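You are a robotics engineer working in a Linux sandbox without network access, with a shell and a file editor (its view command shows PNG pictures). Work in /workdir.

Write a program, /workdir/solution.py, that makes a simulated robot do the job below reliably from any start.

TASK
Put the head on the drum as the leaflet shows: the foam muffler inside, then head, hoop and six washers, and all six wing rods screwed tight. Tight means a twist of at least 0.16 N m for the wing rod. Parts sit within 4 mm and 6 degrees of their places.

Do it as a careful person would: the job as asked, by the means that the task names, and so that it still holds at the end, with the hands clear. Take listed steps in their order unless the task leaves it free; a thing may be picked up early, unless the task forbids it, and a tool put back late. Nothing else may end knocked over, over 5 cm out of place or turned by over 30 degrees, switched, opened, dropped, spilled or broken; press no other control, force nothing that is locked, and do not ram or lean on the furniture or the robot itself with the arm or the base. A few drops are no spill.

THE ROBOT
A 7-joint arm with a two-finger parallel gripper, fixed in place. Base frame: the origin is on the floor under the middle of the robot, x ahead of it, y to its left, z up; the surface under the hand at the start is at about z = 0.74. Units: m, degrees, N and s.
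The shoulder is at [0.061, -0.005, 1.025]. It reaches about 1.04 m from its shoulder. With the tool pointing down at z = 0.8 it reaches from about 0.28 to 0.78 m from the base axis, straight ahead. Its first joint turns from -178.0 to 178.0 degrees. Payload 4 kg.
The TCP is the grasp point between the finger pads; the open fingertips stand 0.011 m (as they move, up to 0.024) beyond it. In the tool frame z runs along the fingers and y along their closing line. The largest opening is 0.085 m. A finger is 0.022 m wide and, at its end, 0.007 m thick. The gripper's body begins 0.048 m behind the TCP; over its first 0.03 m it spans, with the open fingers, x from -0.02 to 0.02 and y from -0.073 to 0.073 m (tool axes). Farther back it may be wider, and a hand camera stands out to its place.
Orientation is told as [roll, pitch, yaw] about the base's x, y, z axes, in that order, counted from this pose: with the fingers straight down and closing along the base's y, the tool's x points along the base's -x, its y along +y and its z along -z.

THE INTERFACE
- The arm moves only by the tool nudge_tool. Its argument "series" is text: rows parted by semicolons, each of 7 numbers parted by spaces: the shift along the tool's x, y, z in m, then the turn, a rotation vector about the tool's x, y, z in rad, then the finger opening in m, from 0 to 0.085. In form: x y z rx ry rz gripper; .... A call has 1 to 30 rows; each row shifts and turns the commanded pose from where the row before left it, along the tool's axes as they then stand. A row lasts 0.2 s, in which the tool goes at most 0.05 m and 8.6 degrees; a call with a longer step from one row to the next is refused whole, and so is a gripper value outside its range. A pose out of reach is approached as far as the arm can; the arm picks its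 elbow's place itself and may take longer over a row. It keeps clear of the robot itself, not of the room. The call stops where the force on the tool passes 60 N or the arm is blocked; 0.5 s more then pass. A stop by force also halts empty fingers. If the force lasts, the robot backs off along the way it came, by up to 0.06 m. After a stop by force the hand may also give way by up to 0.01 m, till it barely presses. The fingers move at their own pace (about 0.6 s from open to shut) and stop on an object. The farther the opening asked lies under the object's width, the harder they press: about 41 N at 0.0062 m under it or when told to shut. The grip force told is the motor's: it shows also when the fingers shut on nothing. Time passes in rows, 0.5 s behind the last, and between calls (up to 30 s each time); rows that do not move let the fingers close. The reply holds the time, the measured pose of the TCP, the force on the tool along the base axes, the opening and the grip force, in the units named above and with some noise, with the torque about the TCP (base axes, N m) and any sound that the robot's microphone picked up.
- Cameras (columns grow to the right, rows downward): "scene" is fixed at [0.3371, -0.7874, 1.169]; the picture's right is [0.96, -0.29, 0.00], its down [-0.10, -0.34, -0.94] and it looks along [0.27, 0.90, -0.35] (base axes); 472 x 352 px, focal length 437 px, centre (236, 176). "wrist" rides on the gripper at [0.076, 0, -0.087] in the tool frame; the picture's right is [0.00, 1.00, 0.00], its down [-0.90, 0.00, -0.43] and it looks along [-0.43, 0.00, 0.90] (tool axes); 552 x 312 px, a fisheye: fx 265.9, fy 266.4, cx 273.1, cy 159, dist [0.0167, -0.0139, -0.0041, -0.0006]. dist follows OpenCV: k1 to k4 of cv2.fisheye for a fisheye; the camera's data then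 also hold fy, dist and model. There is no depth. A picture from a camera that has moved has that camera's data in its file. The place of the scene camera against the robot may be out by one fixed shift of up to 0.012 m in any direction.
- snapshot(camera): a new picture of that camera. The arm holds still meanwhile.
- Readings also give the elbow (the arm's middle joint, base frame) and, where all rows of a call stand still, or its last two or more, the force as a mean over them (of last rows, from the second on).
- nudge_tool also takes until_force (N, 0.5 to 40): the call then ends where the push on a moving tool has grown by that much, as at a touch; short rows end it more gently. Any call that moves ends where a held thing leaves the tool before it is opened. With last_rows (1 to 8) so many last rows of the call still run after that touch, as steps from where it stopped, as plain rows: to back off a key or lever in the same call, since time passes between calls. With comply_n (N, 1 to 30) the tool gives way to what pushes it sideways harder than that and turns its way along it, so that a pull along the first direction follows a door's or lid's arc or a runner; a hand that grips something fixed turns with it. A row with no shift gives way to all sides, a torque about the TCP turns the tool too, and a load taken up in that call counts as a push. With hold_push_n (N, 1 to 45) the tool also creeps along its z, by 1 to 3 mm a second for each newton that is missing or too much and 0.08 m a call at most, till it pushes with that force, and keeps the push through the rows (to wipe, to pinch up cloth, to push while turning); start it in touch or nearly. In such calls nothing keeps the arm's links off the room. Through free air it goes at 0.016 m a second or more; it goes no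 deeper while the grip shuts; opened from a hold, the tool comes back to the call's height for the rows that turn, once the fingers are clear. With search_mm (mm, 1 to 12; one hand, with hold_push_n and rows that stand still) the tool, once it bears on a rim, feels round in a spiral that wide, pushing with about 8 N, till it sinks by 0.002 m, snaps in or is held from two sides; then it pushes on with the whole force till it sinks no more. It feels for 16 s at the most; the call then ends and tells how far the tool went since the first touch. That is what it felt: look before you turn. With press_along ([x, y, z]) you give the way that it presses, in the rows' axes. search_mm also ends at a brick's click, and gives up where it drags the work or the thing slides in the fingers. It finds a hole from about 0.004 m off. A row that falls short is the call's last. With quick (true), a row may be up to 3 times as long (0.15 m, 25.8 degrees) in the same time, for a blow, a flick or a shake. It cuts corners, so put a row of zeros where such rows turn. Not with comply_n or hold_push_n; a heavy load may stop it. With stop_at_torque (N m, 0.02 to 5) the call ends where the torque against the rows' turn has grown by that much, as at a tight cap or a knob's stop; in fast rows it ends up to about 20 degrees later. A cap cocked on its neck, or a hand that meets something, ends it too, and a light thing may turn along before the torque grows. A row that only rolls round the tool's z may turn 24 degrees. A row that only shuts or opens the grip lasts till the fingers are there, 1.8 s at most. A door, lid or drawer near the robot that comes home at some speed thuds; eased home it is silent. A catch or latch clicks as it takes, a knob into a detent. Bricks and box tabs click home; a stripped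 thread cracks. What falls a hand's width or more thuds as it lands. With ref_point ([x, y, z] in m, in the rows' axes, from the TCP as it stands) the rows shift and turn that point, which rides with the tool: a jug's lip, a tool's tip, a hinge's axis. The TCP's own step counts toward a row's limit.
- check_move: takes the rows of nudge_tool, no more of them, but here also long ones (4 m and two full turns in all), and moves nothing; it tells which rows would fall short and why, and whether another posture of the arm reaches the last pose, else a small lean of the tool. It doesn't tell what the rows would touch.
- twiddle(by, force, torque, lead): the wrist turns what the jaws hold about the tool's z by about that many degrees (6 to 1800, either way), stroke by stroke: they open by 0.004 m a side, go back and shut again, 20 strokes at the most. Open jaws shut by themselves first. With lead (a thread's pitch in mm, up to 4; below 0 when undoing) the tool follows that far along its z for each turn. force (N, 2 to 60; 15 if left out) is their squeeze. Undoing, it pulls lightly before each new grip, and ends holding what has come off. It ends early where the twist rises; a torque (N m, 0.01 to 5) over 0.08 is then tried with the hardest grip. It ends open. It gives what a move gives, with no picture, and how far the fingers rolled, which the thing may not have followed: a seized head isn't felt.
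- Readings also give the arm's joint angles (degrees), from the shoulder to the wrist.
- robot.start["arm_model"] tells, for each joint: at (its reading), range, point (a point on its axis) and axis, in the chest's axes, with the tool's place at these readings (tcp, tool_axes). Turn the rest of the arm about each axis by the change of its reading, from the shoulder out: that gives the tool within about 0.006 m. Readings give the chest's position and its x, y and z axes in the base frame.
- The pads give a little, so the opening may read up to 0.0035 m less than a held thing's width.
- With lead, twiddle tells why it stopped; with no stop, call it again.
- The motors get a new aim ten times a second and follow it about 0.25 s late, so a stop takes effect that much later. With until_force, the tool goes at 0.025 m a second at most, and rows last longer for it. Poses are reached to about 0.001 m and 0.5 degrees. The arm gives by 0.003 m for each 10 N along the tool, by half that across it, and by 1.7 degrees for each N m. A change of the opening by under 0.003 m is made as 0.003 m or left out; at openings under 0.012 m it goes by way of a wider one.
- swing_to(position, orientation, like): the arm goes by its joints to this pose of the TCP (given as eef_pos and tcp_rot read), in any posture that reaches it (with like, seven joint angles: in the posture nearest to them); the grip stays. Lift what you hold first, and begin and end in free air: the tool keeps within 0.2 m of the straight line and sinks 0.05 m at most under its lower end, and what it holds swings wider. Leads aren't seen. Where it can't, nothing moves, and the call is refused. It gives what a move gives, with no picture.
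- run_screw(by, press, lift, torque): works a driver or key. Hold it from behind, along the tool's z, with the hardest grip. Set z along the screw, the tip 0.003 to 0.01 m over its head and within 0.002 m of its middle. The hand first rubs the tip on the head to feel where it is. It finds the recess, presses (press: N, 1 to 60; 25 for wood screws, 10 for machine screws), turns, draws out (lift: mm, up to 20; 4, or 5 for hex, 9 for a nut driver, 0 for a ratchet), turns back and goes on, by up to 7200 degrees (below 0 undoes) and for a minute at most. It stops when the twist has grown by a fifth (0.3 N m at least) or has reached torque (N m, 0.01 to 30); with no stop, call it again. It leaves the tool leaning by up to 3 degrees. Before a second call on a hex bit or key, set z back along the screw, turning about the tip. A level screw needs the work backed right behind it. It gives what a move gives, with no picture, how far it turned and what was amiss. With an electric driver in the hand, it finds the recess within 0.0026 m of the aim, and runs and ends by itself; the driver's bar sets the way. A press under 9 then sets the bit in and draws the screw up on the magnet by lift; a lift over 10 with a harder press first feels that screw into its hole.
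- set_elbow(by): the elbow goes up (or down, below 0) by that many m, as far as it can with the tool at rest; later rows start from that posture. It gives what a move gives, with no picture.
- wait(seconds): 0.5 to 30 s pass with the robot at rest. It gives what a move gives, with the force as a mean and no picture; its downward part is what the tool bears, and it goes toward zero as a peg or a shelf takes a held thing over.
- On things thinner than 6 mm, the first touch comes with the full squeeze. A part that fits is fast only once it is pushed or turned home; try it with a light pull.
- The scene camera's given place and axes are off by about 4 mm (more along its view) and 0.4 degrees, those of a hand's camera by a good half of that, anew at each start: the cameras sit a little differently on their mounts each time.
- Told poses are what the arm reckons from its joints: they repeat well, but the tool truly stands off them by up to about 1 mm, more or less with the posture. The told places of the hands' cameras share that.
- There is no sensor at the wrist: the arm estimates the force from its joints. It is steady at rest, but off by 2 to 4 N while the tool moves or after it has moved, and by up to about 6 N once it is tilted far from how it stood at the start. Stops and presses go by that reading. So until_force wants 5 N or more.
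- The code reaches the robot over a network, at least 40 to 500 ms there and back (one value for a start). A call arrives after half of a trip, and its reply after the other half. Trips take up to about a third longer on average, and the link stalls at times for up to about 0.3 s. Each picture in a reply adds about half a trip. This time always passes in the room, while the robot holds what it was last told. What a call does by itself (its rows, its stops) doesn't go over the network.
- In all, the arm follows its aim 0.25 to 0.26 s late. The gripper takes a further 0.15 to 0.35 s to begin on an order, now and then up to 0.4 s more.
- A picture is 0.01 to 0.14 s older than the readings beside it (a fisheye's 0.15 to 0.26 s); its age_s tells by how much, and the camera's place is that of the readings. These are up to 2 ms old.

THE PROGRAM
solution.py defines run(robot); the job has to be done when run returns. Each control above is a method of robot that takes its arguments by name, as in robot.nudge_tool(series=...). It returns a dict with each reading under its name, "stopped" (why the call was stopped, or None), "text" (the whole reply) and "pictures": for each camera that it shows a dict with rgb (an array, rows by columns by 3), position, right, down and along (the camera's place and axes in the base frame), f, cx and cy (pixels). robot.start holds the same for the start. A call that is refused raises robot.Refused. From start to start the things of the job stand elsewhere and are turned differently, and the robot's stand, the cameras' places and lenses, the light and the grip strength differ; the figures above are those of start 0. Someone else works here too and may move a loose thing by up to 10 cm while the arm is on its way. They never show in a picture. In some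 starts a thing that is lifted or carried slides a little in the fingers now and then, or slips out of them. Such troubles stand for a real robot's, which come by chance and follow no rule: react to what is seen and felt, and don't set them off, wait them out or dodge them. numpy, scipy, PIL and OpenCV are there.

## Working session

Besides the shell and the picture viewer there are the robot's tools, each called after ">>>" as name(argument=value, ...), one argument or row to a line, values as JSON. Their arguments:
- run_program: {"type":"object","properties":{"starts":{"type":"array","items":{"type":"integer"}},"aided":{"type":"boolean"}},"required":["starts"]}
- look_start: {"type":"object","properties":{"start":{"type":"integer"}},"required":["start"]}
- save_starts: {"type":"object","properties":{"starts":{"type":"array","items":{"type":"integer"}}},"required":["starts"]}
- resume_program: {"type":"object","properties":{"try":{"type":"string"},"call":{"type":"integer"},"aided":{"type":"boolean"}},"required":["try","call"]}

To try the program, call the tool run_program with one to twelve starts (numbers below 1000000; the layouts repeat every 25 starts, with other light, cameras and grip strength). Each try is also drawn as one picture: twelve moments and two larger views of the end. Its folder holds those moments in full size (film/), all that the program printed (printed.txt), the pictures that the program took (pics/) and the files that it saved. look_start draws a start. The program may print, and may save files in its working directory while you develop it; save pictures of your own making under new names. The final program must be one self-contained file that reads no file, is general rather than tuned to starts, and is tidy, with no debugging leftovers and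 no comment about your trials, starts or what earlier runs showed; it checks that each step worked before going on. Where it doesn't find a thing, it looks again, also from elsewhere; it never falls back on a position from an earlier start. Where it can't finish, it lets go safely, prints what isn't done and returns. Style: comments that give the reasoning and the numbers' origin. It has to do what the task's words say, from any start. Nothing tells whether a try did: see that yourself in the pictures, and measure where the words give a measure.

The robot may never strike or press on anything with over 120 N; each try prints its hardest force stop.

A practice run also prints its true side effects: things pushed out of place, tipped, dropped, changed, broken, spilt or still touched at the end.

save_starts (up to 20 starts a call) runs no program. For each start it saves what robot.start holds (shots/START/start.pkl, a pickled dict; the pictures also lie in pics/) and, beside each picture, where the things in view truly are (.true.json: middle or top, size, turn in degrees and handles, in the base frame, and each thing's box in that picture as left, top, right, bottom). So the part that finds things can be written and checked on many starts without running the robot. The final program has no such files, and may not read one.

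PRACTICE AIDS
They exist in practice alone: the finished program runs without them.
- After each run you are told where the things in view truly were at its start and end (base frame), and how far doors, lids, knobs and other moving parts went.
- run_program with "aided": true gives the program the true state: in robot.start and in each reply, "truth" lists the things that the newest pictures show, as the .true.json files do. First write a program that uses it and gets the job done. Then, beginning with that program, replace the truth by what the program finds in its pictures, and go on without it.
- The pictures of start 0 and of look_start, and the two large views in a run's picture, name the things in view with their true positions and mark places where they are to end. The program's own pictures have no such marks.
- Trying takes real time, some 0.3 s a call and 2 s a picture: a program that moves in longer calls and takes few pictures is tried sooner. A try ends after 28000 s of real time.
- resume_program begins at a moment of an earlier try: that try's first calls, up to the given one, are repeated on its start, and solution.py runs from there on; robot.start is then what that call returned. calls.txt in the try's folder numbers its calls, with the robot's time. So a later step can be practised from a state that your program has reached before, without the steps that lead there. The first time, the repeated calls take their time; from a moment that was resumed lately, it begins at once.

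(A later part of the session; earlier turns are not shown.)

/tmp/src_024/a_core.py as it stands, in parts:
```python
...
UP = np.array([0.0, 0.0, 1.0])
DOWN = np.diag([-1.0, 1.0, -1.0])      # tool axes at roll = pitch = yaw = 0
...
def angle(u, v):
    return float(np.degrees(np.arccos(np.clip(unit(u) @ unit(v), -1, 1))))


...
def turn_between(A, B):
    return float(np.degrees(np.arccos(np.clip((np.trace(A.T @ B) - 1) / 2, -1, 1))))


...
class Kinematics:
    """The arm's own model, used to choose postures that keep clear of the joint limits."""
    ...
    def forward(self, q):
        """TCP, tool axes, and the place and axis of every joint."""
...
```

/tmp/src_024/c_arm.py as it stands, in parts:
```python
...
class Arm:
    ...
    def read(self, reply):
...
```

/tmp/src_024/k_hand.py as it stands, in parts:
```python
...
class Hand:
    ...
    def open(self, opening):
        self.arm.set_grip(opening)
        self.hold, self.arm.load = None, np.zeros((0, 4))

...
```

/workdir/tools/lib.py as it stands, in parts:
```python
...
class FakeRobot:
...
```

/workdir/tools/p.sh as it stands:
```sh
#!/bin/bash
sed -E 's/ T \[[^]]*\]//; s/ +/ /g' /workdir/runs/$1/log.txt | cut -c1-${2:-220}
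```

```bash
cd /workdir && echo PULL; grep -h "pull rise" runs/024_*/log.txt | awk '{printf "%s/%s ", $3,$5}'; echo; echo DRAG; grep -h " drag" runs/024_*/log.txt | tr -d '\n' | sed 's/ \+/ /g'; echo; echo WASHERPROBE; for r in runs/024_*; do echo -n "$(basename $r): "; sed -n '/===== washers/,/===== start/p' $r/log.txt | grep -E "probe" | sed -E 's/.*short ([-0-9.]+).*/\1/' | tr '\n' ' '; echo; done; echo TILT; grep -h "washer tilt" runs/024_*/log.txt | awk '{printf "%s/%s ", $3,$5}' | fold -w 220 | head -14; echo; echo WING; for r in runs/024_*; do echo -n "$(basename $r): "; grep "wing share" $r/log.txt | awk '{printf "%s ", $3}'; echo; done; grep -c MISHAP runs/024_*/log.txt;  grep -c REFUSED runs/024_*/log.txt
```

```text
PULL
0.1/6.1 -0.1/5.9 0.0/5.8 0.0/5.5 0.1/8.0 0.0/6.0 0.0/6.2 0.1/3.3 0.2/7.3 0.0/5.5 0.0/5.3 0.0/5.6 0.0/5.9 0.0/5.3 0.0/5.9 0.1/5.7 0.0/5.5 0.0/6.0 0.0/6.3 0.0/6.6 0.0/6.2 0.0/6.1 0.1/5.2 0.0/5.9 0.0/6.4 0.0/6.7 0.8/6.8 0.0/7.3 0.5/4.3 0.1/8.6 0.0/6.4 0.1/5.4 0.0/6.0 0.1/7.9 0.1/5.4 0.0/6.0 
DRAG
 drag [1.8 1. 0. ] drag [ 1.6 -0.7 0. ] drag [-2.3 1.9 0. ] drag [-0. 0.7 0. ] drag [-1.5 -1. 0. ] drag [-1.5 -0.7 0. ] drag [-0.2 -0.3 0. ] drag [-0.8 -0.2 0. ] drag [ 1.1 -1.5 0. ] drag [ 0.3 -0.2 0. ] drag [ 1.7 -0.2 0. ] drag [1.2 2.3 0. ]
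WASHERPROBE
024_start125: 0.0008 0.0033 0.0032 0.0034 0.0034 0.0007 0.0003 0.0004 0.0005 -0.0002 
024_start126: 
024_start127: 
024_start128: 
024_start130: 0.0017 0.0001 0.0005 0.0005 0.0006 0.0008 
024_start131: 0.0004 0.0005 0.0004 0.0001 0.0013 0.0001 
024_start133: 
024_start137: 
024_start139: 0.0008 0.0006 0.0001 0.0008 0.0004 
024_start140: 0.0012 0.0006 0.0005 0.0017 0.0003 0.0009 
024_start146: 0.0004 0.0003 0.0006 0.0005 0.0004 -0.0001 
024_start149: 0.0006 0.0008 0.0003 0.0007 0.0009 0.0005 
TILT
2.7/0.83 0.7/0.90 5.0/0.85 1.9/0.95 1.1/0.79 1.6/0.90 2.2/0.89 1.7/0.90 2.7/0.77 0.8/0.88 1.4/0.83 2.6/0.93 2.1/0.96 1.4/0.88 1.1/0.93 4.4/0.90 5.7/0.91 1.4/0.85 8.4/0.75 7.7/0.81 0.6/0.81 0.6/0.78 0.9/0.73 0.8/0.80 1.3/
0.80 1.9/0.87 2.6/0.82 7.4/0.85 2.7/0.89 1.5/0.82 3.6/0.87 0.8/0.80 2.4/0.85 0.4/0.82 1.2/0.84 1.9/0.76 2.3/0.88 3.9/0.81 2.4/0.90 1.2/0.89 1.4/0.81 5.6/0.82 0.9/0.82 6.9/0.84 0.9/0.90 2.2/0.79 5.4/0.86 0.4/0.81 3.7/0.90
 0.3/0.81 1.2/0.95 0.9/0.79 0.7/0.91 0.9/0.85 2.8/0.91 2.3/0.99 0.0/0.82 2.1/0.87 4.5/0.77 7.4/0.86 2.0/0.98 0.8/0.87 2.1/0.77 4.2/0.80 6.8/0.80 4.2/0.80 1.9/0.80 1.3/0.85 8.6/0.78 1.9/0.88 7.0/0.81 1.9/0.85 5.3/0.82 2.3
/0.82 1.7/0.83 0.7/0.96 2.5/0.77 2.6/0.95 5.7/0.77 2.4/0.90 1.3/0.83 4.3/0.89 0.4/0.84 0.9/0.90 0.6/0.79 1.5/0.94 1.3/0.84 3.3/0.84 0.8/0.77 3.7/0.80 1.1/0.90 2.0/0.90 2.0/0.91 2.6/0.78 4.2/0.93 4.0/0.80 5.7/0.82 1.6/0.8
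9 2.8/0.80 2.2/0.94 8.1/0.88 3.4/0.93 2.5/0.79 2.4/0.95 2.6/0.87 1.8/0.84 1.9/0.89 3.6/0.80 1.4/0.94 1.6/0.90 2.0/0.86 2.0/0.80 2.4/1.00 3.6/0.90 8.6/0.84 2.0/0.89 6.3/0.91 6.2/0.86 7.0/0.87 2.0/0.95 7.2/0.83 2.3/0.94 7.
4/0.84 2.3/0.96 2.2/0.84 4.0/0.79 2.2/0.91 1.7/0.90 0.9/0.88 3.0/0.84 3.2/0.91 1.8/0.77 
WING
024_start125: 0.49 0.48 0.38 0.43 0.71 0.39 0.73 0.42 0.29 0.79 0.84 0.27 0.34 
024_start126: 
024_start127: 
024_start128: 
024_start130: 0.52 0.49 0.40 0.73 0.72 
024_start131: 0.34 0.70 0.27 0.57 0.36 0.46 0.31 0.46 
024_start133: 
024_start137: 
024_start139: 
024_start140: 0.62 0.34 0.77 0.74 0.53 0.86 0.74 0.76 0.70 0.28 0.81 
024_start146: 0.48 0.61 0.41 0.72 0.86 0.65 0.73 0.85 0.74 0.38 0.36 0.40 0.30 0.40 0.35 
024_start149: 0.58 0.44 0.38 0.64 0.68 0.60 0.84 0.77 0.36 0.44 0.41 0.45 0.35 0.49 0.41 0.42 
runs/024_start125/log.txt:1
runs/024_start126/log.txt:9
runs/024_start127/log.txt:1
runs/024_start128/log.txt:0
runs/024_start130/log.txt:5
runs/024_start131/log.txt:5
runs/024_start133/log.txt:2
runs/024_start137/log.txt:9
runs/024_start139/log.txt:5
runs/024_start140/log.txt:0
runs/024_start146/log.txt:6
runs/024_start149/log.txt:5
runs/024_start125/log.txt:1
runs/024_start126/log.txt:0
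runs/024_start127/log.txt:4
runs/024_start128/log.txt:0
runs/024_start130/log.txt:22
runs/024_start131/log.txt:10
runs/024_start133/log.txt:6
runs/024_start137/log.txt:2
runs/024_start139/log.txt:8
runs/024_start140/log.txt:0
runs/024_start146/log.txt:0
runs/024_start149/log.txt:0
```

```bash
cd /workdir && tools/p.sh 024_start139 175 | grep -vE "SWING|REJ|round |down floor|aligned" | sed -E 's/ err \[[^]]*\] F/ F/; s/ q \[[^]]*\]//' | sed -n '/===== head/,/===== draw/p' | cut -c1-165 | head -150
```

```text
===== head t 244.7 cpu 39
 located head shot 31 [0.0223 0.2953 0.8 ] true-model [-0.3 -0.1 0.5] tilt 0/0.0 yaw -0.0 | free 0.93 [ 0. -0.1 -0.5] tilt 0.3
PLAN head az 60 dip 23 to 30
 shut | p [0.6216 0.1586 0.8011] F [ 1.4 -1.4 1.5] op 0.0179 26.9 t 271.1 
 lifted | p [0.6212 0.1581 0.9302] F [ 0.3 1.5 -2.1] op 0.0137 27.7 t 274.2 
 head down | p [ 0.5903 -0.0955 0.8545] F [-1.4 -1.1 1.2] op 0.0137 26.8 t 283.2 
 located head shot 33 [0.0354 0.0003 0.83 ] true-model [-0.2 -0.1 0.5] tilt 0/0.0 yaw -30.0 | free 0.90 [ 0. -0.1 -0.4] tilt 0.2
 located shell shot 35 [0.0353 0.0003 0.812 ] true-model [-0.1 -0.1 0. ] tilt 0/0.0 yaw -0.1 | free 0.77 [ 0. 0.1 -0.1] tilt 0.2
===== rack t 310.0 cpu 44
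study shot 38 t 331.0 cpu 53
 rod [-184 265 746] hole None tilt 96 m 432 s 0.65 err [ 0.4 0.4 -0.8] tilt 96 yaw -0
 rod [-182 325 745] hole None tilt 95 m 436 s 0.61 err [-0.1 1.5 -1.7] tilt 96 yaw -1
 rod [-199 175 748] hole None tilt 95 m 336 s 0.68 err [0.4 1. 0.6] tilt 96 yaw 0
no plan [-0.1932 0.242 0.7437]
study shot 41 t 365.8 cpu 56
 rod [-182 324 748] hole None tilt 97 m 432 s 0.66 err [-0.3 0.4 0.5] tilt 96 yaw 0
 rod [-194 405 745] hole None tilt 91 m 428 s 0.64 err [-0. 0.8 -1.8] tilt 96 yaw -1
 rod [-184 266 749] hole None tilt 98 m 399 s 0.66 err [-0.1 1.2 1.8] tilt 96 yaw 1
PLAN w 0.032 lean 52 theta 45 cam 0.7 way [0. 0. 1.] inner [-0.0076 -0. 0.0219] hole 3 heading 135 cpu 58
 shut | p [0.4571 0.2565 0.7688] F [-0.8 -1. -0.5] op 0.032 26.6 t 386.0 
 lifted | p [0.4571 0.2568 0.8335] F [ 1.8 -0.5 -1.8] op 0.032 26.8 t 387.8 
 hover share 0.58 tip moved [-0.0001 0.0005 0.0001] hole 1.00 moved [-0.0003 0.0004 0.0007] miss [ 0.0001 -0.0009 0. ]
 in hand shot 42 true-model [-5.7 6.3 0.7] tilt 7/0
 probe [-0. 0. 0.] short 0.0147 | p [0.531 0.2609 0.8588] F [ 0.5 0.3 -0.4] op 0.032 27.2 t 402.7 STOP stopped in row 5: the force o
 probe [ 1.4 -1.4 0. ] short 0.0146 | p [0.5319 0.2596 0.8587] F [0.3 0.2 2.2] op 0.032 26.4 t 405.8 STOP stopped in row 4: the forc
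 probe [-1.4 1.4 0. ] short 0.0149 | p [0.5289 0.263 0.859 ] F [-0.3 -0.5 1.9] op 0.032 27.1 t 409.0 STOP stopped in row 4: the forc
 probe [ 2.8 -2.8 0. ] short 0.0146 | p [0.534 0.2584 0.8587] F [-0.7 -1.2 1.4] op 0.032 27.1 t 412.2 STOP stopped in row 4: the for
 probe [-2.8 2.8 0. ] short 0.0147 | p [0.5274 0.2636 0.8588] F [-1.9 0.9 0.2] op 0.032 26.4 t 415.9 STOP stopped in row 4: the forc
 probe [-2.1 -0.7 0. ] short 0.0147 | p [0.5285 0.2604 0.8588] F [ 0.4 -0.1 -1.8] op 0.032 27.0 t 419.1 STOP stopped in row 4: the f
 probe [0.7 2.1 0. ] short 0.0147 | p [0.5312 0.2631 0.8588] F [-0.8 2.4 0.6] op 0.032 26.2 t 422.3 STOP stopped in row 4: the force
 probe [-0.7 -2.1 0. ] short 0.0144 | p [0.5299 0.2584 0.8585] F [ 0.9 -1.2 1.4] op 0.032 27.0 t 425.8 STOP stopped in row 5: the fo
 probe [ 2.1 0.7 -0. ] short 0.0143 | p [0.5327 0.2611 0.8584] F [ 1.1 -0.4 -0.3] op 0.032 26.7 t 429.4 STOP stopped in row 5: the f
 probe [ 4.3 -4.2 0. ] short 0.0144 | p [0.534 0.2574 0.8585] F [1. 1. 2.5] op 0.032 26.6 t 432.8 STOP stopped in row 4: the force o
 probe [-4.3 4.2 0. ] short 0.0141 | p [0.5264 0.2649 0.8582] F [-0.1 0.4 0.9] op 0.032 26.2 t 436.6 STOP stopped in row 5: the forc
 REFUSED [-36. 36. -13. 81. 56. 16. -60.] [-54. 27. -6. 96. 92. -27. -57.] [-72. 19. 0. 111. 130. -69. -54.] [ 0.6154 -0.4206 1.0821] it found no way there; nothing 
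 REFUSED [-36. 15. 1. 85. 54. 17. -59.] [-54. 15. 0. 85. 92. -26. -57.] [-72. 15. 0. 85. 130. -69. -54.] [ 0.5759 -0.4803 1.3236] it found no way there; nothing move
MISHAP the move was stopped: stopped in row 22: the held thing left the tool; the commanded pose is now the measured one t 456.0
 DROPPED [ 0.3774 -0.2597 1.2761] [('drum head', [0.693, -0.035, 0.824], 0), ('sleeve washer', [0.516, -0.215, 0.773], 0), ('drum hoop', [0.683, -0.33, 0.769], 0), (
 rows gave [ 87. 44. 64. 103. 126. -53. -139.] plan [ 25. 36. -34. 101. 33. 41. -33.]
study shot 45 t 483.3 cpu 64
 rod [-193 405 746] hole None tilt 96 m 439 s 0.59 err [ 0.7 0.5 -0.8] tilt 96 yaw 0
PLAN w 0.0045 lean 13 theta 90 cam 1.0 way [0. 0. 1.] inner [-0.0395 -0. 0.0214] hole None heading -81 cpu 67
 shut | p [0.4606 0.3822 0.7686] F [2.1 1.5 0. ] op 0.0048 24.3 t 509.8 
 lifted | p [0.4613 0.3822 0.8383] F [ 1.9 -1.5 -1.7] op 0.0048 24.1 t 511.9 
study shot 48 t 533.9 cpu 82
 rod [-107 154 760] hole None tilt 92 m 340 s 0.66 err [-0.8 -0.1 -0.8] tilt 96 yaw -0
PLAN w 0.032 lean 18 theta 75 cam 1.0 way [0. 0. 1.] inner [-0.0055 0. 0.0217] hole 0 heading 90 cpu 84
 shut | p [0.5701 0.1396 0.7808] F [-0.1 2. 5.9] op 0.032 27.2 t 568.2 
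 lifted | p [0.5704 0.1368 0.8522] F [ 2.9 0.6 -0.9] op 0.032 26.9 t 570.2 
 hover share 0.40 tip moved [ 0.0017 0.0006 -0.0002] hole 0.56 moved [-0.0001 0.0001 0.0009] miss [-0.0018 -0.0002 0. ]
 in hand shot 49 true-model [ 0.1 1.4 -0.9] tilt 3/0
 probe [0. 0. 0.] short 0.0165 | p [0.5133 0.1114 0.8508] F [ 1.8 -0.9 2.8] op 0.032 26.6 t 580.9 STOP stopped in row 4: the force 
 probe [-0. -2. 0.] short 0.0163 | p [0.5144 0.1097 0.8506] F [-2.1 -1.4 0.3] op 0.032 26.4 t 584.0 STOP stopped in row 4: the forc
 probe [0. 2. 0.] short 0.0166 | p [0.5141 0.1142 0.8509] F [-2.3 -1. 0.3] op 0.032 27.3 t 587.4 STOP stopped in row 4: the force o
 probe [-0. -4. 0.] short 0.0165 | p [0.5144 0.1084 0.8508] F [0. 0.2 0.3] op 0.032 26.6 t 590.8 STOP stopped in row 4: the force o
 probe [0. 4. 0.] short 0.0164 | p [0.5134 0.1161 0.8507] F [-1.5 -0.9 0.9] op 0.032 26.6 t 594.0 STOP stopped in row 3: the force 
 probe [-2. 1. 0.] short 0.0166 | p [0.5121 0.1133 0.8509] F [-1.3 -1.8 1. ] op 0.032 27.0 t 597.0 STOP stopped in row 3: the force
 probe [2. 1. 0.] short 0.0005 | p [0.5162 0.113 0.8348] F [-0.6 -1.1 0.3] op 0.032 26.7 t 600.8 
study shot 52 t 630.9 cpu 89
 rod [-142 171 790] hole 0 tilt 0 m 110 s 0.67 err [-0.3 0.6 -0.5] tilt 0 yaw 1
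 rod [-199 175 748] hole None tilt 97 m 436 s 0.64 err [-0.2 1.1 0.9] tilt 96 yaw 0
 rod [-184 264 749] hole None tilt 95 m 255 s 0.76 err [-0.5 -1.2 1.7] tilt 96 yaw -3
PLAN w 0.032 lean 22 theta 75 cam 1.0 way [0. 0. 1.] inner [-0.0055 -0. 0.0217] hole 3 heading -45 cpu 92
 shut | p [0.4371 0.1217 0.7672] F [1.4 0.4 1.2] op 0.032 26.8 t 657.4 
 lifted | p [0.4373 0.1222 0.8367] F [ 1.3 -1.6 -0.3] op 0.032 26.8 t 659.4 
 REFUSED [ 16. 5. 6. 122. 162. -35. -134.] [ 41. 29. 3. 103. 114. 29. -47.] [65. 53. -0. 83. 65. 93. 40.] [0.6799 0.3141 1.0539] it found no way there; nothing moved
 REFUSED [ 21. 15. 6. 85. 159. -36. -132.] [ 43. 15. 3. 85. 112. 28. -46.] [65. 15. 0. 85. 65. 93. 40.] [0.6762 0.3499 1.3851] it found no way there; nothing moved
 REFUSED [ 21. 15. 6. 85. 159. -36. -132.] [ 50. 27. 16. 79. 108. 29. -31.] [79. 39. 25. 73. 57. 93. 70.] [0.742 0.3626 1.3058] it found no way there; nothing moved
 REFUSED [ 24. 15. 4. 85. 156. -36. -130.] [ 51. 15. 2. 85. 106. 28. -30.] [79. 15. 0. 85. 57. 93. 70.] [0.6153 0.4379 1.3712] it found no way there; nothing moved
 hover share 0.50 tip moved [0.0011 0.0014 0.0001] hole 0.00 moved [0. 0. 0.] miss [-0.0012 -0.001 0. ]
 in hand shot 53 true-model [ 1.9 -1.6 0.6] tilt 4/0
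 probe [0. 0. 0.] short 0.0148 | p [0.4997 0.2901 0.8491] F [3.1 1.1 1.2] op 0.032 27.3 t 689.9 STOP stopped in row 5: the force o
 probe [-1.4 1.4 -0. ] short 0.0150 | p [0.4973 0.2923 0.8493] F [3.2 0.5 0.5] op 0.032 27.0 t 693.1 STOP stopped in row 4: the fo
 probe [ 1.4 -1.4 0. ] short 0.0148 | p [0.5002 0.2884 0.8491] F [ 1.8 1.4 -0.7] op 0.032 26.4 t 696.5 STOP stopped in row 4: the 
 probe [-2.8 2.8 -0. ] short 0.0001 | p [0.4968 0.2938 0.8344] F [ 4. -0.9 1.4] op 0.032 26.7 t 700.5 
study shot 56 t 735.6 cpu 98
 rod [-206 383 748] hole None tilt 96 m 436 s 0.63 err [0. 0.1 0.6] tilt 96 yaw -1
PLAN w 0.032 lean 66 theta 30 cam 0.5 way [0. 0. 1.] inner [-0.0097 -0. 0.021 ] hole 4 heading 135 cpu 99
 shut | p [0.4118 0.3463 0.7634] F [ 1. 1.1 -0.1] op 0.0324 27.3 t 757.9 
 lifted | p [0.411 0.3463 0.8322] F [ 0.7 0.7 -1.3] op 0.0324 26.8 t 759.9 
 hover share 0.61 tip moved [-0.0002 0.0012 0.0001] hole 1.00 moved [-0.0003 0.0004 0.0005] miss [ 0.0003 -0.0008 0. ]
 in hand shot 57 true-model [-1.7 1.1 0. ] tilt 0/0
 probe [-0. 0. 0.] short -0.0003 | p [0.5298 0.3089 0.847 ] F [-0.6 -0.1 -0.7] op 0.0324 26.6 t 772.4 
study shot 60 t 798.6 cpu 101
 rod [-289 285 747] hole None tilt 97 m 429 s 0.61 err [ 0.7 0. -0.2] tilt 96 yaw 0
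PLAN w 0.032 lean 22 theta 75 cam 1.0 way [0. 0. 1.] inner [-0.0055 0. 0.0227] hole 5 heading -30 cpu 102
 shut | p [0.3557 0.224 0.7663] F [ 2. -0.6 -2.4] op 0.032 26.6 t 820.4 
 lifted | p [0.3554 0.2244 0.8365] F [ 2.4 -1. -2.7] op 0.032 26.8 t 822.5 
 hover share 0.42 tip moved [-0.0012 -0.0005 0.0002] hole 0.00 moved [0. 0. 0.] miss [0.0009 0.0009 0. ]
 in hand shot 61 true-model [-0.5 0.6 -0.5] tilt 2/0
 probe [0. 0. 0.] short 0.0005 | p [0.4977 0.3818 0.835 ] F [ 2.9 -0.2 0.6] op 0.032 26.9 t 835.5 
study shot 64 t 871.7 cpu 104
study shot 67 t 886.8 cpu 106
 rod [-184 265 749] hole None tilt 100 m 434 s 0.65 err [-0.3 0.4 1.8] tilt 96 yaw 1
PLAN w 0.0045 lean 19 theta 90 cam 1.0 way [0. 0. 1.] inner [-0.0395 0. 0.0224] hole None heading -14 cpu 109
 shut | p [0.4718 0.242 0.7734] F [ 2.2 -0.5 1. ] op 0.0 22.0 t 901.7 
MISHAP the fingers missed a thing t 904.7
study shot 70 t 931.2 cpu 112
 rod [-184 266 748] hole None tilt 100 m 433 s 0.70 err [0.4 0.9 1.4] tilt 96 yaw 1
PLAN w 0.0045 lean 19 theta 90 cam 1.0 way [0. 0. 1.] inner [-0.0375 -0. 0.0234] hole None heading -14 cpu 114
 shut | p [0.4717 0.2404 0.7734] F [ 2.8 -0.2 1. ] op 0.0 22.3 t 945.1 
MISHAP the fingers missed a thing t 948.1
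study shot 73 t 976.8 cpu 117
 rod [-183 266 747] hole None tilt 98 m 432 s 0.69 err [0.3 0.9 0.5] tilt 96 yaw 0
PLAN w 0.0045 lean 18 theta 90 cam -1.0 way [0. 0. 1.] inner [ 0.0375 -0. 0.0234] hole None heading -119 cpu 119
 shut | p [0.4727 0.2417 0.7724] F [2.6 1. 1.8] op 0.0 21.7 t 996.0 
MISHAP the fingers missed a thing t 998.9
study shot 76 t 1022.8 cpu 122
 rod [-185 266 747] hole None tilt 97 m 435 s 0.66 err [ 0.3 0.7 -0.1] tilt 96 yaw 0
PLAN w 0.065 lean 7 theta 90 cam 0.0 way [0. 0. 1.] inner [0.008 0.0255 0.0158] hole None heading 79 cpu 125
 shut | p [0.4656 0.2297 0.762 ] F [-0.2 -4.1 9.6] op 0.0647 27.1 t 1038.6 
 lifted | p [0.4647 0.2324 0.833 ] F [ 1.8 0.1 -2.5] op 0.0647 26.8 t 1040.6 
study shot 79 t 1069.8 cpu 127
 rod [-268 246 746] hole None tilt 95 m 432 s 0.63 err [ 0.2 1.3 -0.8] tilt 96 yaw -1
PLAN w 0.032 lean 65 theta 30 cam 0.5 way [0. 0. 1.] inner [-0.0097 0. 0.019 ] hole 1 heading -120 cpu 128
 shut | p [0.3902 0.1722 0.7603] F [ 1.6 -1.5 7.7] op 0.032 27.4 t 1090.3 
 lifted | p [0.3873 0.1724 0.8307] F [-1.8 -0.2 -5. ] op 0.032 26.9 t 1092.4 
 REFUSED [-20. 17. -1. 122. 118. -81. -43.] [ 6. 28. -1. 89. 66. 16. -6.] [ 32. 39. -0. 56. 15. 112. 30.] [0.792 0.0068 1.0921] it found no way there; nothing moved
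 REFUSED [-20. 15. 0. 85. 118. -80. -42.] [ 6. 15. 0. 85. 66. 16. -6.] [ 32. 15. 0. 85. 15. 112. 30.] [ 0.7697 -0.0024 1.2898] it found no way there; nothing moved
MISHAP there is no way to a place t 1098.2
survey shot 90 t 1168.2 cpu 135
 rod [-142 170 789] hole 0 tilt 0 m 209 s 0.82 err [-0.4 0.1 -0.5] tilt 0 yaw 2
 rod [-142 310 789] hole 3 tilt 0 m 185 s 0.81 err [-0.5 0.5 -0.5] tilt 0 yaw -0
 rod [-142 359 789] hole 4 tilt 0 m 202 s 0.78 err [-0.1 0.6 -0.5] tilt 0 yaw 1
 rod [-142 405 789] hole 5 tilt 0 m 106 s 0.76 err [-0.5 0.3 -0.5] tilt 0 yaw -0
 rod [-268 247 747] hole None tilt 97 m 395 s 0.61 err [0.2 1.1 0.3] tilt 96 yaw -1
survey shot 114 t 1277.6 cpu 182
 rod [-141 311 789] hole 3 tilt 0 m 186 s 0.79 err [-0.4 0.3 -0.5] tilt 0 yaw -0
 rod [-142 359 789] hole 4 tilt 0 m 187 s 0.85 err [-0.3 0.3 -0.5] tilt 0 yaw 1
 rod [-142 405 789] hole 5 tilt 0 m 103 s 0.79 err [-0.5 0.1 -0.5] tilt 0 yaw -0
 rod [-268 247 747] hole None tilt 98 m 395 s 0.63 err [-0.2 0.7 0.3] tilt 96 yaw -1
 rod [-155 163 792] hole None tilt 32 m 128 s 0.35 err [-12.5 -6.9 2.1] tilt 0 yaw -5
 rod [ 198 -133 755] hole None tilt 92 m 239 s 0.34 err [ 340.3 -303.9 -34.9] tilt 0 yaw 4
 rod [197 184 753] hole None tilt 81 m 180 s 0.30 err [339.3 13.2 -37.1] tilt 0 yaw -34
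 rod [200 41 749] hole None tilt 73 m 218 s 0.32 err [ 342.5 -129. -40.8] tilt 0 yaw -6
 rod [218 95 755] hole None tilt 72 m 130 s 0.40 err [360.3 -75.4 -34.8] tilt 0 yaw -85
study shot 117 t 1324.7 cpu 184
 rod [-142 171 789] hole 0 tilt 0 m 188 s 0.78 err [ 0.2 0.3 -0.5] tilt 0 yaw 1
study shot 120 t 1341.1 cpu 187
 rod [-268 247 747] hole None tilt 97 m 434 s 0.62 err [-0. 0.9 0.2] tilt 96 yaw -1
PLAN w 0.032 lean 22 theta 75 cam 1.0 way [0. 0. 1.] inner [-0.0055 0. 0.0217] hole 1 heading -30 cpu 187
 shut | p [0.3884 0.1837 0.7666] F [ 2. -0.3 -1.5] op 0.032 26.6 t 1351.5 
 lifted | p [0.389 0.183 0.8371] F [-0.9 -1.3 -2.1] op 0.032 26.9 t 1353.5 
 hover share 0.34 tip moved [0. 0. 0.] hole 0.00 moved [0. 0. 0.] miss [0. 0.0006 0. ]
 in hand shot 121 true-model [ 0. -0.3 0.6] tilt 2/0
 probe [0. 0. 0.] short -0.0005 | p [0.497 0.1934 0.8338] F [ 3.2 -1.3 0.2] op 0.032 26.7 t 1365.3 
study shot 124 t 1385.0 cpu 218
study shot 127 t 1433.9 cpu 226
study shot 130 t 1464.6 cpu 263
survey shot 141 t 1544.0 cpu 268
```

```bash
cd /workdir && cat > /tmp/sw.py <<'E'
import re,glob,numpy as np
ok=[];bad=[]
for f in glob.glob('/workdir/runs/02[0-4]_*/log.txt'):
    for l in open(f):
        v=[np.array(x.split(),float) for x in re.findall(r'\[([-0-9. ]+)\]',l)]
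        if 'SWING' in l and len(v)>1: ok.append((v[0],v[1],f.split('/')[-2],re.search(r'\] (\d+)s',l).group(1)))
        if 'REFUSED' in l: bad.append((v,f.split('/')[-2],l.split(']')[-1].strip()))
print(len(ok),len(bad))
print('OK with q6 sign change or small')
for a,b,f,t in ok:
    if a[5]*b[5]<0 or min(abs(a[5]),abs(b[5]))<20: print(f,a,b,t)
print('BAD')
for v,f,m in bad: print(f,*v[:2],v[3] if len(v)>3 else '',m[:40])
E
python3 /tmp/sw.py | cut -c1-170 | head -110; grep -n -m3 "swing_to" runs/024_start139/calls.txt | cut -c1-300
```

```text
10:10 23.6 s swing_to
71:71 110.6 s swing_to
86:86 143.8 s swing_toTraceback (most recent call last):
  File "/tmp/sw.py", line 6, in <module>
    if 'SWING' in l and len(v)>1: ok.append((v[0],v[1],f.split('/')[-2],re.search(r'\] (\d+)s',l).group(1)))
                                                                        ^^^^^^^^^^^^^^^^^^^^^^^^^^^^^^^
AttributeError: 'NoneType' object has no attribute 'group'
```

```bash
cd /workdir && sed -i "s/re.search(r'\\\\\] (\\\\d+)s',l).group(1)/(re.findall(r'\\\\] (\\\\d+)s',l)+['?'])[0]/" /tmp/sw.py && python3 /tmp/sw.py | cut -c1-170 | head -120
```

```text
593 53
OK with q6 sign change or small
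023_start105 [ 84.  64. -23.  96. -76. -98. 116.] [54. 38.  0. 65.  1. 65. -4.] 11
023_start105 [ 77.  36.   5. 123. -20.  -2.  12.] [  65.   15.  -25.  111. -153.  -35.  138.] 11
023_start105 [  98.   36.   18.  124. -123.    3.  102.] [83. 24.  0. 92.  2. 52. -8.] 11
023_start105 [ 93.  33.  18. 133.  33. -10. -44.] [  86.    8.   -8.  119. -160.  -32.  140.] 13
023_start105 [ 97.  59. -29. 123. -77. -89.  13.] [96. 52. -0. 47. 30. 85. 80.] 14
023_start105 [ 81.  30.  19. 135.  39.  -9. -49.] [  91.   12.    2.  122. -126.  -33.   88.] 11
023_start105 [ 82.  38. -10. 131. -67. -35.  22.] [74. 22. -2. 93.  1. 63. -8.] 10
023_start105 [ 50.  27.   6. 122.  -4.  20.  -1.] [  45.    5.    4.  122.  158.  -33. -134.] 11
023_start105 [  20.   30.  -28.  134.  131.    3. -102.] [ 52.  18.  -2. 100.  -0.  61.  23.] 12
023_start105 [ 53.  25.   7. 122.  -5.  21.  -0.] [  48.    5.    7.  123.  156.  -34. -132.] 12
023_start105 [ 20.  29. -29. 134. 128.   2. -99.] [ 60.  13.  -0. 108.   3.  47.  -9.] 11
023_start105 [ 82.  32.  22. 135.  41. -12. -51.] [  89.   12.   -0.  121. -126.  -34.   87.] 12
023_start105 [ 82.  40. -10. 131. -66. -36.  20.] [ 82.  21.  -1.  97.  10.  54. -45.] 10
023_start105 [ 35.  28. -13. 122.  20.  20. -20.] [  44.    6.    2.  122.  158.  -34. -134.] 11
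023_start105 [  19.   32.  -30.  134.  133.    5. -104.] [51. 18. -3. 99.  0. 61. 23.] 11
023_start105 [ 78.  32.  17. 135.  27. -11. -37.] [  90.   12.    2.  122. -126.  -33.   87.] 11
023_start105 [ 82.  39.  -9. 131. -66. -35.  20.] [ 83.  21.   1.  97.   9.  53. -44.] 12
023_start105 [ 44.  27.  -2. 122.   4.  19.  -7.] [  47.    5.    6.  122.  157.  -34. -132.] 11
023_start105 [  20.   31.  -28.  134.  143.    4. -114.] [ 52.  18.  -2. 100.  -0.  60.  23.] 11
023_start105 [ 69.  32.  -4. 104.   6.  44. -70.] [  91.   12.    1.  121. -126.  -34.   87.] 11
023_start105 [ 85.  37.  -7. 131. -68. -34.  21.] [74. 22. -1. 93.  1. 62. -8.] 10
023_start105 [ 51.  28.   6. 122.  -5.  19.  -1.] [  43.    5.    2.  122.  157.  -33. -133.] 11
023_start105 [  20.   31.  -29.  134.  140.    5. -110.] [52. 18. -3. 99.  0. 61. 23.] 11
023_start105 [ 64.  31.  -3. 135. -33. -11.  24.] [  94.   12.    5.  122. -127.  -33.   87.] 10
023_start105 [ 84.  38.  -8. 131. -67. -35.  20.] [76. 22.  0. 93.  0. 62. -7.] 10
023_start105 [ 36.  28. -13. 121.  22.  21. -28.] [  46.    5.    4.  122.  157.  -34. -133.] 11
023_start105 [  20.   31.  -29.  134.  138.    4. -108.] [ 52.  18.  -3. 100.   0.  60.  23.] 11
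023_start105 [ 42.  27.  -6. 121.  12.  21. -18.] [  46.    5.    5.  122.  158.  -34. -133.] 11
023_start105 [  20.   29.  -28.  134.  130.    2. -101.] [51. 18. -3. 99.  0. 61. 22.] 11
023_start105 [ 53.  25.   8. 122.  -6.  21.   1.] [  48.    5.    6.  123.  157.  -33. -132.] 11
023_start105 [ 21.  28. -28. 134. 128.   1. -99.] [ 53.  18.  -3. 100.   0.  60.  22.] 11
023_start105 [ 57.  26.   7. 127.  -7.  15.  -0.] [  57.    2.   10.  126.  157.  -33. -133.] 11
023_start105 [  19.   33.  -38.  138.  130.   11. -101.] [ 62.  12.  -4. 110.   4.  46. -11.] 11
023_start105 [ 49.  28.   2. 123.   1.  17.  -7.] [  45.    5.    3.  122.  158.  -34. -133.] 11
023_start105 [  18.   34.  -32.  135.  137.    8. -107.] [ 53.  18.  -2. 100.   0.  60.  22.] 12
023_start105 [ 95.  33.  23. 128.  53.   5. -98.] [  86.   13.   -4.  120. -126.  -35.   88.] 11
023_start105 [ 85.  38.  -7. 131. -67. -34.  21.] [76. 23. -0. 92.  0. 63. -7.] 10
023_start105 [ 41.  27.  -6. 121.  12.  21. -18.] [  45.    5.    4.  123.  157.  -33. -133.] 11
023_start105 [  19.   29.  -29.  134.  130.    3. -100.] [ 53.  18.  -2. 100.   0.  60.  23.] 11
023_start105 [ 96.  33.  24. 129.  50.   6. -95.] [  84.   13.   -6.  121. -124.  -35.   86.] 11
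023_start105 [ 84.  38.  -7. 131. -68. -33.  22.] [75. 23. -1. 92.  1. 63. -8.] 10
023_start105 [ 50.  26.   6. 122.  -5.  20.  -1.] [  43.    5.    2.  122.  158.  -34. -133.] 12
023_start105 [  20.   29.  -28.  134.  132.    2. -102.] [ 52.  18.  -3. 100.   0.  60.  23.] 11
023_start105 [ 41.  27.  -7. 121.  12.  20. -18.] [  47.    5.    6.  122.  157.  -34. -132.] 11
023_start105 [  19.   30.  -30.  134.  130.    4. -100.] [51. 18. -3. 99.  0. 60. 22.] 11
023_start105 [ 39.  27. -10. 121.  17.  21. -23.] [  47.    5.    6.  122.  157.  -33. -132.] 11
023_start105 [  19.   30.  -29.  134.  131.    4. -101.] [51. 18. -4. 99.  1. 61. 22.] 11
023_start105 [ 52.  28.   6. 123.  -6.  18.   0.] [  44.    5.    2.  122.  158.  -34. -134.] 11
023_start105 [  19.   33.  -31.  135.  136.    6. -106.] [ 53.  18.  -2. 100.  -0.  61.  23.] 11
023_start105 [ 38.  27. -11. 121.  18.  21. -24.] [  45.    5.    4.  122.  158.  -34. -133.] 11
023_start105 [  21.   29.  -27.  134.  132.    2. -104.] [52. 18. -2. 99.  0. 61. 23.] 11
024_start149 [ 34.  44.   4.  65.   3.  47. -14.] [ -7.  40.   0.  94. 101. -57.  36.] 15
024_start149 [ 42.  57.  -1. 120. -73. -83.  94.] [-4. 35.  1. 71. -1. 62.  1.] 11
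024_start149 [ 32.  30.   4. 123.  15.  18. -50.] [  44.    8.   -3.  126. -124.  -32.   88.] 12
024_start149 [ 50.  33.  24. 118. -35.  22.  29.] [  31.   12.   -6.  116. -147.  -31.  122.] 19
024_start149 [ -3.  50. -39. 121.  57. -16.   2.] [  6.  50.   0.  52. -41.  97. -64.] 10
024_start149 [  6.  56.  -0.  62. -40.  85. -54.] [ -1.  12.   1. 122. 130. -48. -71.] 14
024_start149 [ 60.  68. -11. 100. -63. -94.  15.] [-14.   7.   2. 121. -31.  50.  93.] 12
024_start149 [ 44.  29.  22. 130.   2.  18. -67.] [  1.  11.   0. 111. -14.  61. 104.] 13
024_start149 [ 14.  42. -21. 128.  20. -19.  15.] [ 40.  15.  -2. 109. -18.  36.  42.] 6
024_start127 [ 53.  57.  -1. 119. -84. -84.  94.] [ 0. 28.  0. 83. -0. 57.  0.] 10
024_start127 [ 64.  39.  16. 115.  33.  10. -72.] [ 50.  16.  -1. 115.  18.  14. -23.] 4
024_start127 [ 38.  29.  12. 124.   5.  18. -40.] [ 14.  13.  -0. 109. -13.  54.  68.] 8
024_start127 [ 19.  24.   2. 136. -40.  18. 101.] [ 41.   9.   2. 112.   0.  57.  -5.] 7
024_start127 [ 38.  25.  -1. 126.   1.  27.  -7.] [   6.    4.  -33.  123. -159.  -37.  122.] 16
024_start127 [83. 66. 32. 82. 42. 72. 47.] [-25.  21.   2. 118. 135. -72. -38.] 11
024_start127 [ 16.  25.  -1. 130.  -3.  24.  60.] [  51.   13.   -4.  121. -136.  -61.   56.] 13
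024_start127 [ -1.  26. -16. 126. -36.  10.  67.] [ 17.   8.  -3. 119. -22.  35.  48.] 2
024_start127 [ 19.  24.  -1. 129. -64.  14.  94.] [ 35.  18.   1. 102.   1.  49.  -5.] 6
024_start127 [ -1.  26. -16. 126. -37.  10.  68.] [ 18.   8.  -1. 119. -22.  35.  48.] 3
024_start139 [-25.  37.  -8.  98.  11.  61.  11.] [-87.  38.  -1. 126.  93. -74. -17.] 11
024_start139 [-87.  62.  -1. 122.  87. -74.   5.] [-10.  30.  -1.  82.   1.  56.   0.] 10
024_start139 [ 34.  30.   2. 127.  26.  16. -66.] [ 14.  11.  -3. 111. -12.  53.  67.] 9
024_start139 [ 49.  32.  19. 122. -32.  17.  27.] [ 38.  12.  -1. 109.  10.  50. -43.] 14
024_start139 [ 42.  31.   5. 123.  16.  17. -52.] [  52.   10.   -5.  124. -124.  -33.   87.] 10
024_start139 [ 56.  36.  21. 116. -33.  22.  26.] [  8.  16.  -1. 133.  80. -38. -40.] 12
024_start139 [  82.   50.   56.  106.  117.  -46. -132.] [46. 29. -1. 84.  8. 56. 34.] 18
024_start139 [ 34.  29.   8. 129.  22.  19. -88.] [  1.  12.  -1. 110. -13.  61. 103.] 12
024_start139 [ 48.  29.  29. 126. -29.  29.  26.] [  13.    5.    3.  122.  162.  -34. -134.] 18
024_start139 [  66.   62.    0.   83. -116.  -89. -148.] [ 52.  11.   0. 114.  25.  39. -60.] 11
024_start139 [ 50.  34.  18. 129.  79. -22. -53.] [47. 20. -2. 98.  3. 50. -8.] 11
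024_start139 [ 48.  36.  -1. 110.   5.  22. -10.] [ 79.  31.   0. 125. -88. -62.  34.] 14
024_start139 [ 46.  26.  -1. 127.   2.  25.  -8.] [  32.    2.    6.  124.  158.  -37. -126.] 13
024_start139 [ 40.  29.  11. 128.   7.  14. -42.] [ 16.  10.  -1. 111. -13.  53.  68.] 8
024_start139 [ 37.  29.   7. 128.  17.  14. -53.] [ 14.  11.  -3. 111. -12.  53.  67.] 8
024_start139 [ 54.  28.  27. 128. -29.  29.  55.] [-18.  29.   1. 128. 114. -73. -26.] 13
024_start139 [-20.  36.  -2. 129. 112. -69. -18.] [-41.   6.  -3. 116.  -1.  45.   7.] 9
024_start139 [ 5. 44.  1. 86. -2. 13.  2.] [-10.  46.  -1.  72. -55.  55.  96.] 38
024_start139 [-11.  38.   2. 109.   9. -15.  -8.] [-31.  50.  -2.  54. -34.  63.  77.] 37
024_start139 [ -7.  43.  15.  85. -33.  19.  29.] [-29.  30.   1. 102. 102. -29. -75.] 11
024_start139 [-31.  38.  -1. 106.  81. -28. -51.] [-29.  49.   1.  56. -38.  64.  79.] 42
024_start139 [ -8.  44.  15.  83. -33.  20.  29.] [-29.  31.   2. 101. 104. -30. -77.] 10
024_start139 [-33.  39.  -4. 104.  83. -26. -52.] [-32.  66.  -1.  19. -35.  98.  92.] 42
024_start139 [  3.  35.  16. 114.  27. -19. -31.] [-32.  67.  -1.  18. -35.  98.  92.] 39
024_start139 [  3.  36.  16. 114.  27. -19. -31.] [-27.  51.  -1.  53. -24.  49.  46.] 36
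024_start139 [ -8.  45.  12.  82. -26.  20.  22.] [-28.  32.   1. 100. 104. -29. -78.] 11
024_start139 [-29.  52. -17.  81.  44.  16. -34.] [-23.  47.  -0.  59. -27.  46.  48.] 7
024_start139 [-26.  57.  -7.  68. -30.  29.  58.] [   2.   46.   -3.   62. -126.  -60.   92.] 9
024_start139 [   6.   59.    4.   71. -118.  -46.   71.] [-34.   3.   5. 112.  -2.  53.   8.] 36
024_start139 [-20.  41.  -7.  91.  16.  12. -12.] [-30.  27.   0. 108.  98. -29. -70.] 7
024_start139 [-27.  37.   5. 112.  74. -33. -44.] [-30.  50.   0.  54. -36.  64.  78.] 41
024_start139 [ -8.  43.  14.  84. -31.  20.  27.] [-28.  30.   2. 102. 102. -30. -76.] 10
024_start139 [-31.  38.  -2. 106.  82. -27. -52.] [-28.  64.  -2.  18. -22.  99.  90.] 42
024_start139 [ 16.  38.  34. 114.  46. -25. -56.] [-34.  62.  -3.  36. -45.  65.  79.] 39
024_start139 [-24.  39. -16. 109. -22. -17.  29.] [-32.  62.  -4.  21. -33. 100.  91.] 28
024_start139 [-20.  40. -11. 103. -21. -12.  26.] [-31.  48.  -1.  50. -34.  69.  74.] 21
021_start115 [  0.   1. -26. 121. -20.  40.  46.] [ 17.  14. -10. 134. -42.  15.  71.] ?
021_start115 [  2.   1. -25. 121. -20.  40.  46.] [  4.  29. -30. 138. -21.  -5.  53.] ?
024_start125 [ 37.  56.   2.  35.   3.  78. -26.] [ -4.  30.  -1. 101.  92. -55.  35.] 15
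024_start125 [ 34.  60. -21. 112. -73. -98. 104.] [ 1. 35.  1. 72. -1. 62.  1.] 11
024_start125 [  9.  38. -18. 119. -28.   3.  60.] [ 27.  16.  -3. 109. -19.  36.  43.] 3
024_start125 [ 34.  41.  -4.  93.   5.  44. 116.] [  4.  11.   2. 123. 125. -27. -96.] 14
024_start125 [ -4.  68. -32.  55. -27.  82. -65.] [  0.   9.  -3. 116. 135. -52. -80.] 14
024_start125 [ -5.  41. -10. 130.  86. -28. -15.] [ 22.  10.  -1. 112. -12.  53.  67.] 11
024_start125 [-37.  62. -60. 139.  -8. -23.  80.] [60. 62. -1. 35. 44. 96. 74.] 9
024_start125 [ 32.  31. -11. 125.  41.  20. -76.] [  61.    9.    2.  126. -125.  -32.   87.] 10
024_start131 [-10.  51.   1.  51.   2.  54.  -9.] [-47.  42.   0.  92.  99. -54.  34.] 14
024_start131 [  2.  58.   1. 110. -79. -80. 102.] [-45.  38.   0.  66.  -1.  64.   5.] 11Exception ignored on flushing sys.stdout:
BrokenPipeError: [Errno 32] Broken pipe
```

```bash
cd /workdir && cat >> /tmp/sw.py <<'E'
E
python3 - <<'E'
exec(open('/workdir/tools/lib.py').read())
import re
kin=Kinematics(FakeRobot(0).start)
seen=set()
for f in glob.glob('/workdir/runs/024_*/log.txt'):
    for l in open(f):
        if 'REFUSED' in l:
            v=[np.array(x.split(),float) for x in re.findall(r'\[([-0-9. ]+)\]',l)]
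            key=tuple((v[1][3:]/12).round())
            if key in seen: continue
            seen.add(key)
            p,R=kin.forward(v[1])[:2]; p0,R0=kin.forward(v[0])[:2]
            e=Rotation.from_matrix(R@DOWN.T).as_euler('xyz',degrees=True)
            print(f[-11:-8],v[0].astype(int),v[1].astype(int),'z %.2f>%.2f'%(p0[2],p[2]),'lean %.0f>%.0f'%(angle(R0[:,2],-UP),angle(R[:,2],-UP)),e.round(),'turn %.0f'%turn_between(R0,R))
E
```

```text
127 [   6   18  -42  112 -101   -7  101] [ 28  30 -25 102 -46  28  80] z 1.06>0.97 lean 53>44 [ -7.  43. -93.] turn 52
127 [   4   15   -3   85 -100   -8  100] [ 24  15  -2  85 -45  26  80] z 1.32>1.24 lean 79>63 [ 42.  52. -84.] turn 64
127 [  51   13   -4  121 -136  -61   56] [ 55  25  -3 105 -73 -11  55] z 0.97>1.02 lean 37>54 [ -15.   52. -153.] turn 82
127 [ 51  15  -4  85 -87 -25  53] [ 56  15  -2  85 -40  13  54] z 1.33>1.27 lean 82>70 [ 28.  67. -83.] turn 63
139 [-36  36 -13  81  56  16 -60] [-54  27  -6  96  92 -27 -57] z 1.05>1.08 lean 54>62 [  27.   58. -165.] turn 37
139 [-36  15   1  85  54  17 -59] [-54  15   0  85  92 -26 -57] z 1.27>1.32 lean 70>80 [  71.   58. -134.] turn 45
139 [  16    5    6  122  162  -35 -134] [ 41  29   3 103 114  29 -47] z 0.97>1.05 lean 22>65 [ 65.   4. -84.] turn 72
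139 [  21   15    6   85  159  -36 -132] [ 43  15   3  85 112  28 -46] z 1.16>1.38 lean 47>92 [ 92.  21. -75.] turn 62
139 [  21   15    6   85  159  -36 -132] [ 50  27  16  79 108  29 -31] z 1.16>1.31 lean 47>89 [ 89.   2. -82.] turn 73
139 [  24   15    4   85  156  -36 -130] [ 51  15   2  85 106  28 -30] z 1.17>1.37 lean 48>89 [ 89.  11. -68.] turn 68
139 [-20  17  -1 122 118 -81 -43] [ 6 28 -1 89 66 16 -6] z 1.06>1.09 lean 65>57 [  55.   18. -112.] turn 83
125 [ 34  31   0  81  10  56 141] [ -2  57   0  30 -15  90 -99] z 0.97>0.97 lean 15>15 [ -1. -15.  79.] turn 80
131 [-18  19  19 113 119 -38 -84] [ -2  37   9  87  88  25 -12] z 0.97>1.04 lean 37>62 [  62.   -6. -128.] turn 73
131 [-16  15   2  85 118 -38 -84] [ 3 31 14 56 81 34  9] z 1.24>1.42 lean 65>92 [  92.   -5. -133.] turn 85
131 [-15  15   2  85 118 -38 -84] [ 3 15  1 85 81 34  9] z 1.24>1.31 lean 65>77 [  77.   -7. -121.] turn 74
131 [  -7   29    4   95  137  -34 -118] [  2  45   2  72  95  33 -29] z 0.96>1.08 lean 35>71 [  71.    8. -128.] turn 74
131 [  -4   15    3   85  136  -34 -116] [  3  15   2  85  94  33 -28] z 1.21>1.34 lean 57>84 [  84.   19. -124.] turn 68
131 [  -4   15    3   85  136  -34 -116] [  7  32  14  58  89  40 -13] z 1.21>1.41 lean 57>95 [  95.    9. -134.] turn 87
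131 [  -2   15    2   85  135  -34 -116] [  8  15   1  85  89  40 -13] z 1.21>1.33 lean 58>82 [  82.    7. -124.] turn 76
131 [  -3   15    2   85  134  -34 -115] [11 34 29 58 78 38 -8] z 1.21>1.40 lean 58>93 [  93.    6. -141.] turn 92
131 [  -2   15    1   85  134  -34 -115] [11 15  1 85 77 38 -8] z 1.21>1.29 lean 58>74 [  74.   11. -122.] turn 68
137 [  61   14   -6  119 -130  -53   71] [ 57  25  -4 106 -71  -4  62] z 0.97>1.00 lean 37>50 [ -10.   50. -135.] turn 64
137 [ 56  15  -3  85 -83 -17  62] [ 53  15  -1  85 -41  20  57] z 1.34>1.25 lean 82>65 [ 23.  63. -86.] turn 48
130 [ 85  12 -13 116 -53   8  14] [ 105   11    0  123 -126  -35   85] z 1.04>0.97 lean 48>36 [   0.   36. -127.] turn 39
130 [ 85  12 -13 116 -53   8  14] [ 85  15   0  85 -53   8  14] z 1.04>1.30 lean 48>75 [ -68.   47. -162.] turn 31
130 [ 85  12 -13 116 -53   8  14] [ 95   9  -7 115  -6  26 -32] z 1.04>1.00 lean 48>30 [ -22.   21. -119.] turn 18
130 [ 85  12 -13 116 -53   8  14] [  82    6  -25  114 -135  -46   99] z 1.04>1.04 lean 48>36 [  -0.   36. -127.] turn 38
130 [  68   16  -45  122   65   46 -105] [ 89  17   0 102   2  49 -10] z 0.97>0.97 lean 36>12 [  -0.   12. -100.] turn 36
130 [  67   15   -1   85   66   46 -105] [ 89  15   0  85   2  49 -10] z 1.25>1.11 lean 66>31 [  -4.   31. -101.] turn 84
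130 [ 76  26 -31 110  46  27 -48] [100  20   1 110  18  16 -25] z 0.92>0.96 lean 27>35 [ -0.  35. -90.] turn 8
130 [ 74  15  -1  85  47  27 -48] [100  15   0  85  18  16 -25] z 1.23>1.25 lean 63>65 [-11.  64. -98.] turn 38
130 [99 33  1 76  1 59 -6] [111  40   1  83  36  67 -66] z 0.97>0.92 lean 12>34 [  27.   21. -113.] turn 43
130 [99 33  1 76  1 59 -6] [99 15  0 85  1 59 -6] z 0.97>1.09 lean 12>21 [ -1.  21. -87.] turn 9
130 [99 33  1 76  1 59 -6] [111  40   1  83 -54  -8  24] z 0.97>1.03 lean 12>62 [ -39.   53. -123.] turn 53
130 [109  49 -25  88 -96 -89  51] [ 89  53 -12  62 -63   1 -16] z 0.97>1.03 lean 66>66 [ -66.    0. -168.] turn 88
130 [109  49 -25  88 -96 -89  51] [109  15   0  85 -96 -89  51] z 0.97>1.34 lean 66>84 [-78.  60. 120.] turn 44
130 [96 25  4 90 -1 53 -6] [108  35   2  90  32  66 -66] z 0.97>0.92 lean 12>31 [  25.   18. -119.] turn 41
130 [96 25  4 90 -1 53 -6] [96 15  0 85 -1 53 -6] z 0.97>1.10 lean 12>27 [ -4.  27. -91.] turn 16
130 [96 25  4 90 -1 53 -6] [108  35   2  90 -58 -13  24] z 0.97>1.05 lean 12>63 [ -41.   53. -134.] turn 54
130 [ 120   45    0   88   63   80 -126] [ 91  63   0  23  27 108  65] z 0.97>0.97 lean 64>30 [  0. -30. -29.] turn 141
130 [ 120   45    0   88   63   80 -126] [ 120   15    0   85   63   80 -126] z 0.97>1.23 lean 64>62 [-43.  50. 165.] turn 33
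133 [-34  13   3 122 126 -50 -62] [ 5 32  1 97 88 23 -7] z 0.97>1.00 lean 39>54 [  54.   -8. -110.] turn 67
133 [-31  15   4  85 125 -51 -62] [ 6 15  2 85 87 22 -6] z 1.20>1.32 lean 56>80 [  80.    4. -109.] turn 47
133 [-31  15   4  85 125 -51 -62] [11 29 15 65 84 30 11] z 1.20>1.36 lean 56>88 [  88.  -14. -122.] turn 68
133 [-29  15   3  85 124 -51 -61] [12 15  1 85 84 29 12] z 1.21>1.31 lean 57>79 [  78.  -12. -106.] turn 58
133 [-29  15   3  85 124 -51 -61] [16 31 29 65 74 27 16] z 1.21>1.35 lean 57>87 [  87.  -16. -126.] turn 72
133 [-27  15   2  85 124 -51 -62] [17 15  1 85 74 27 16] z 1.21>1.29 lean 57>74 [ 74.  -6. -99.] turn 52
```

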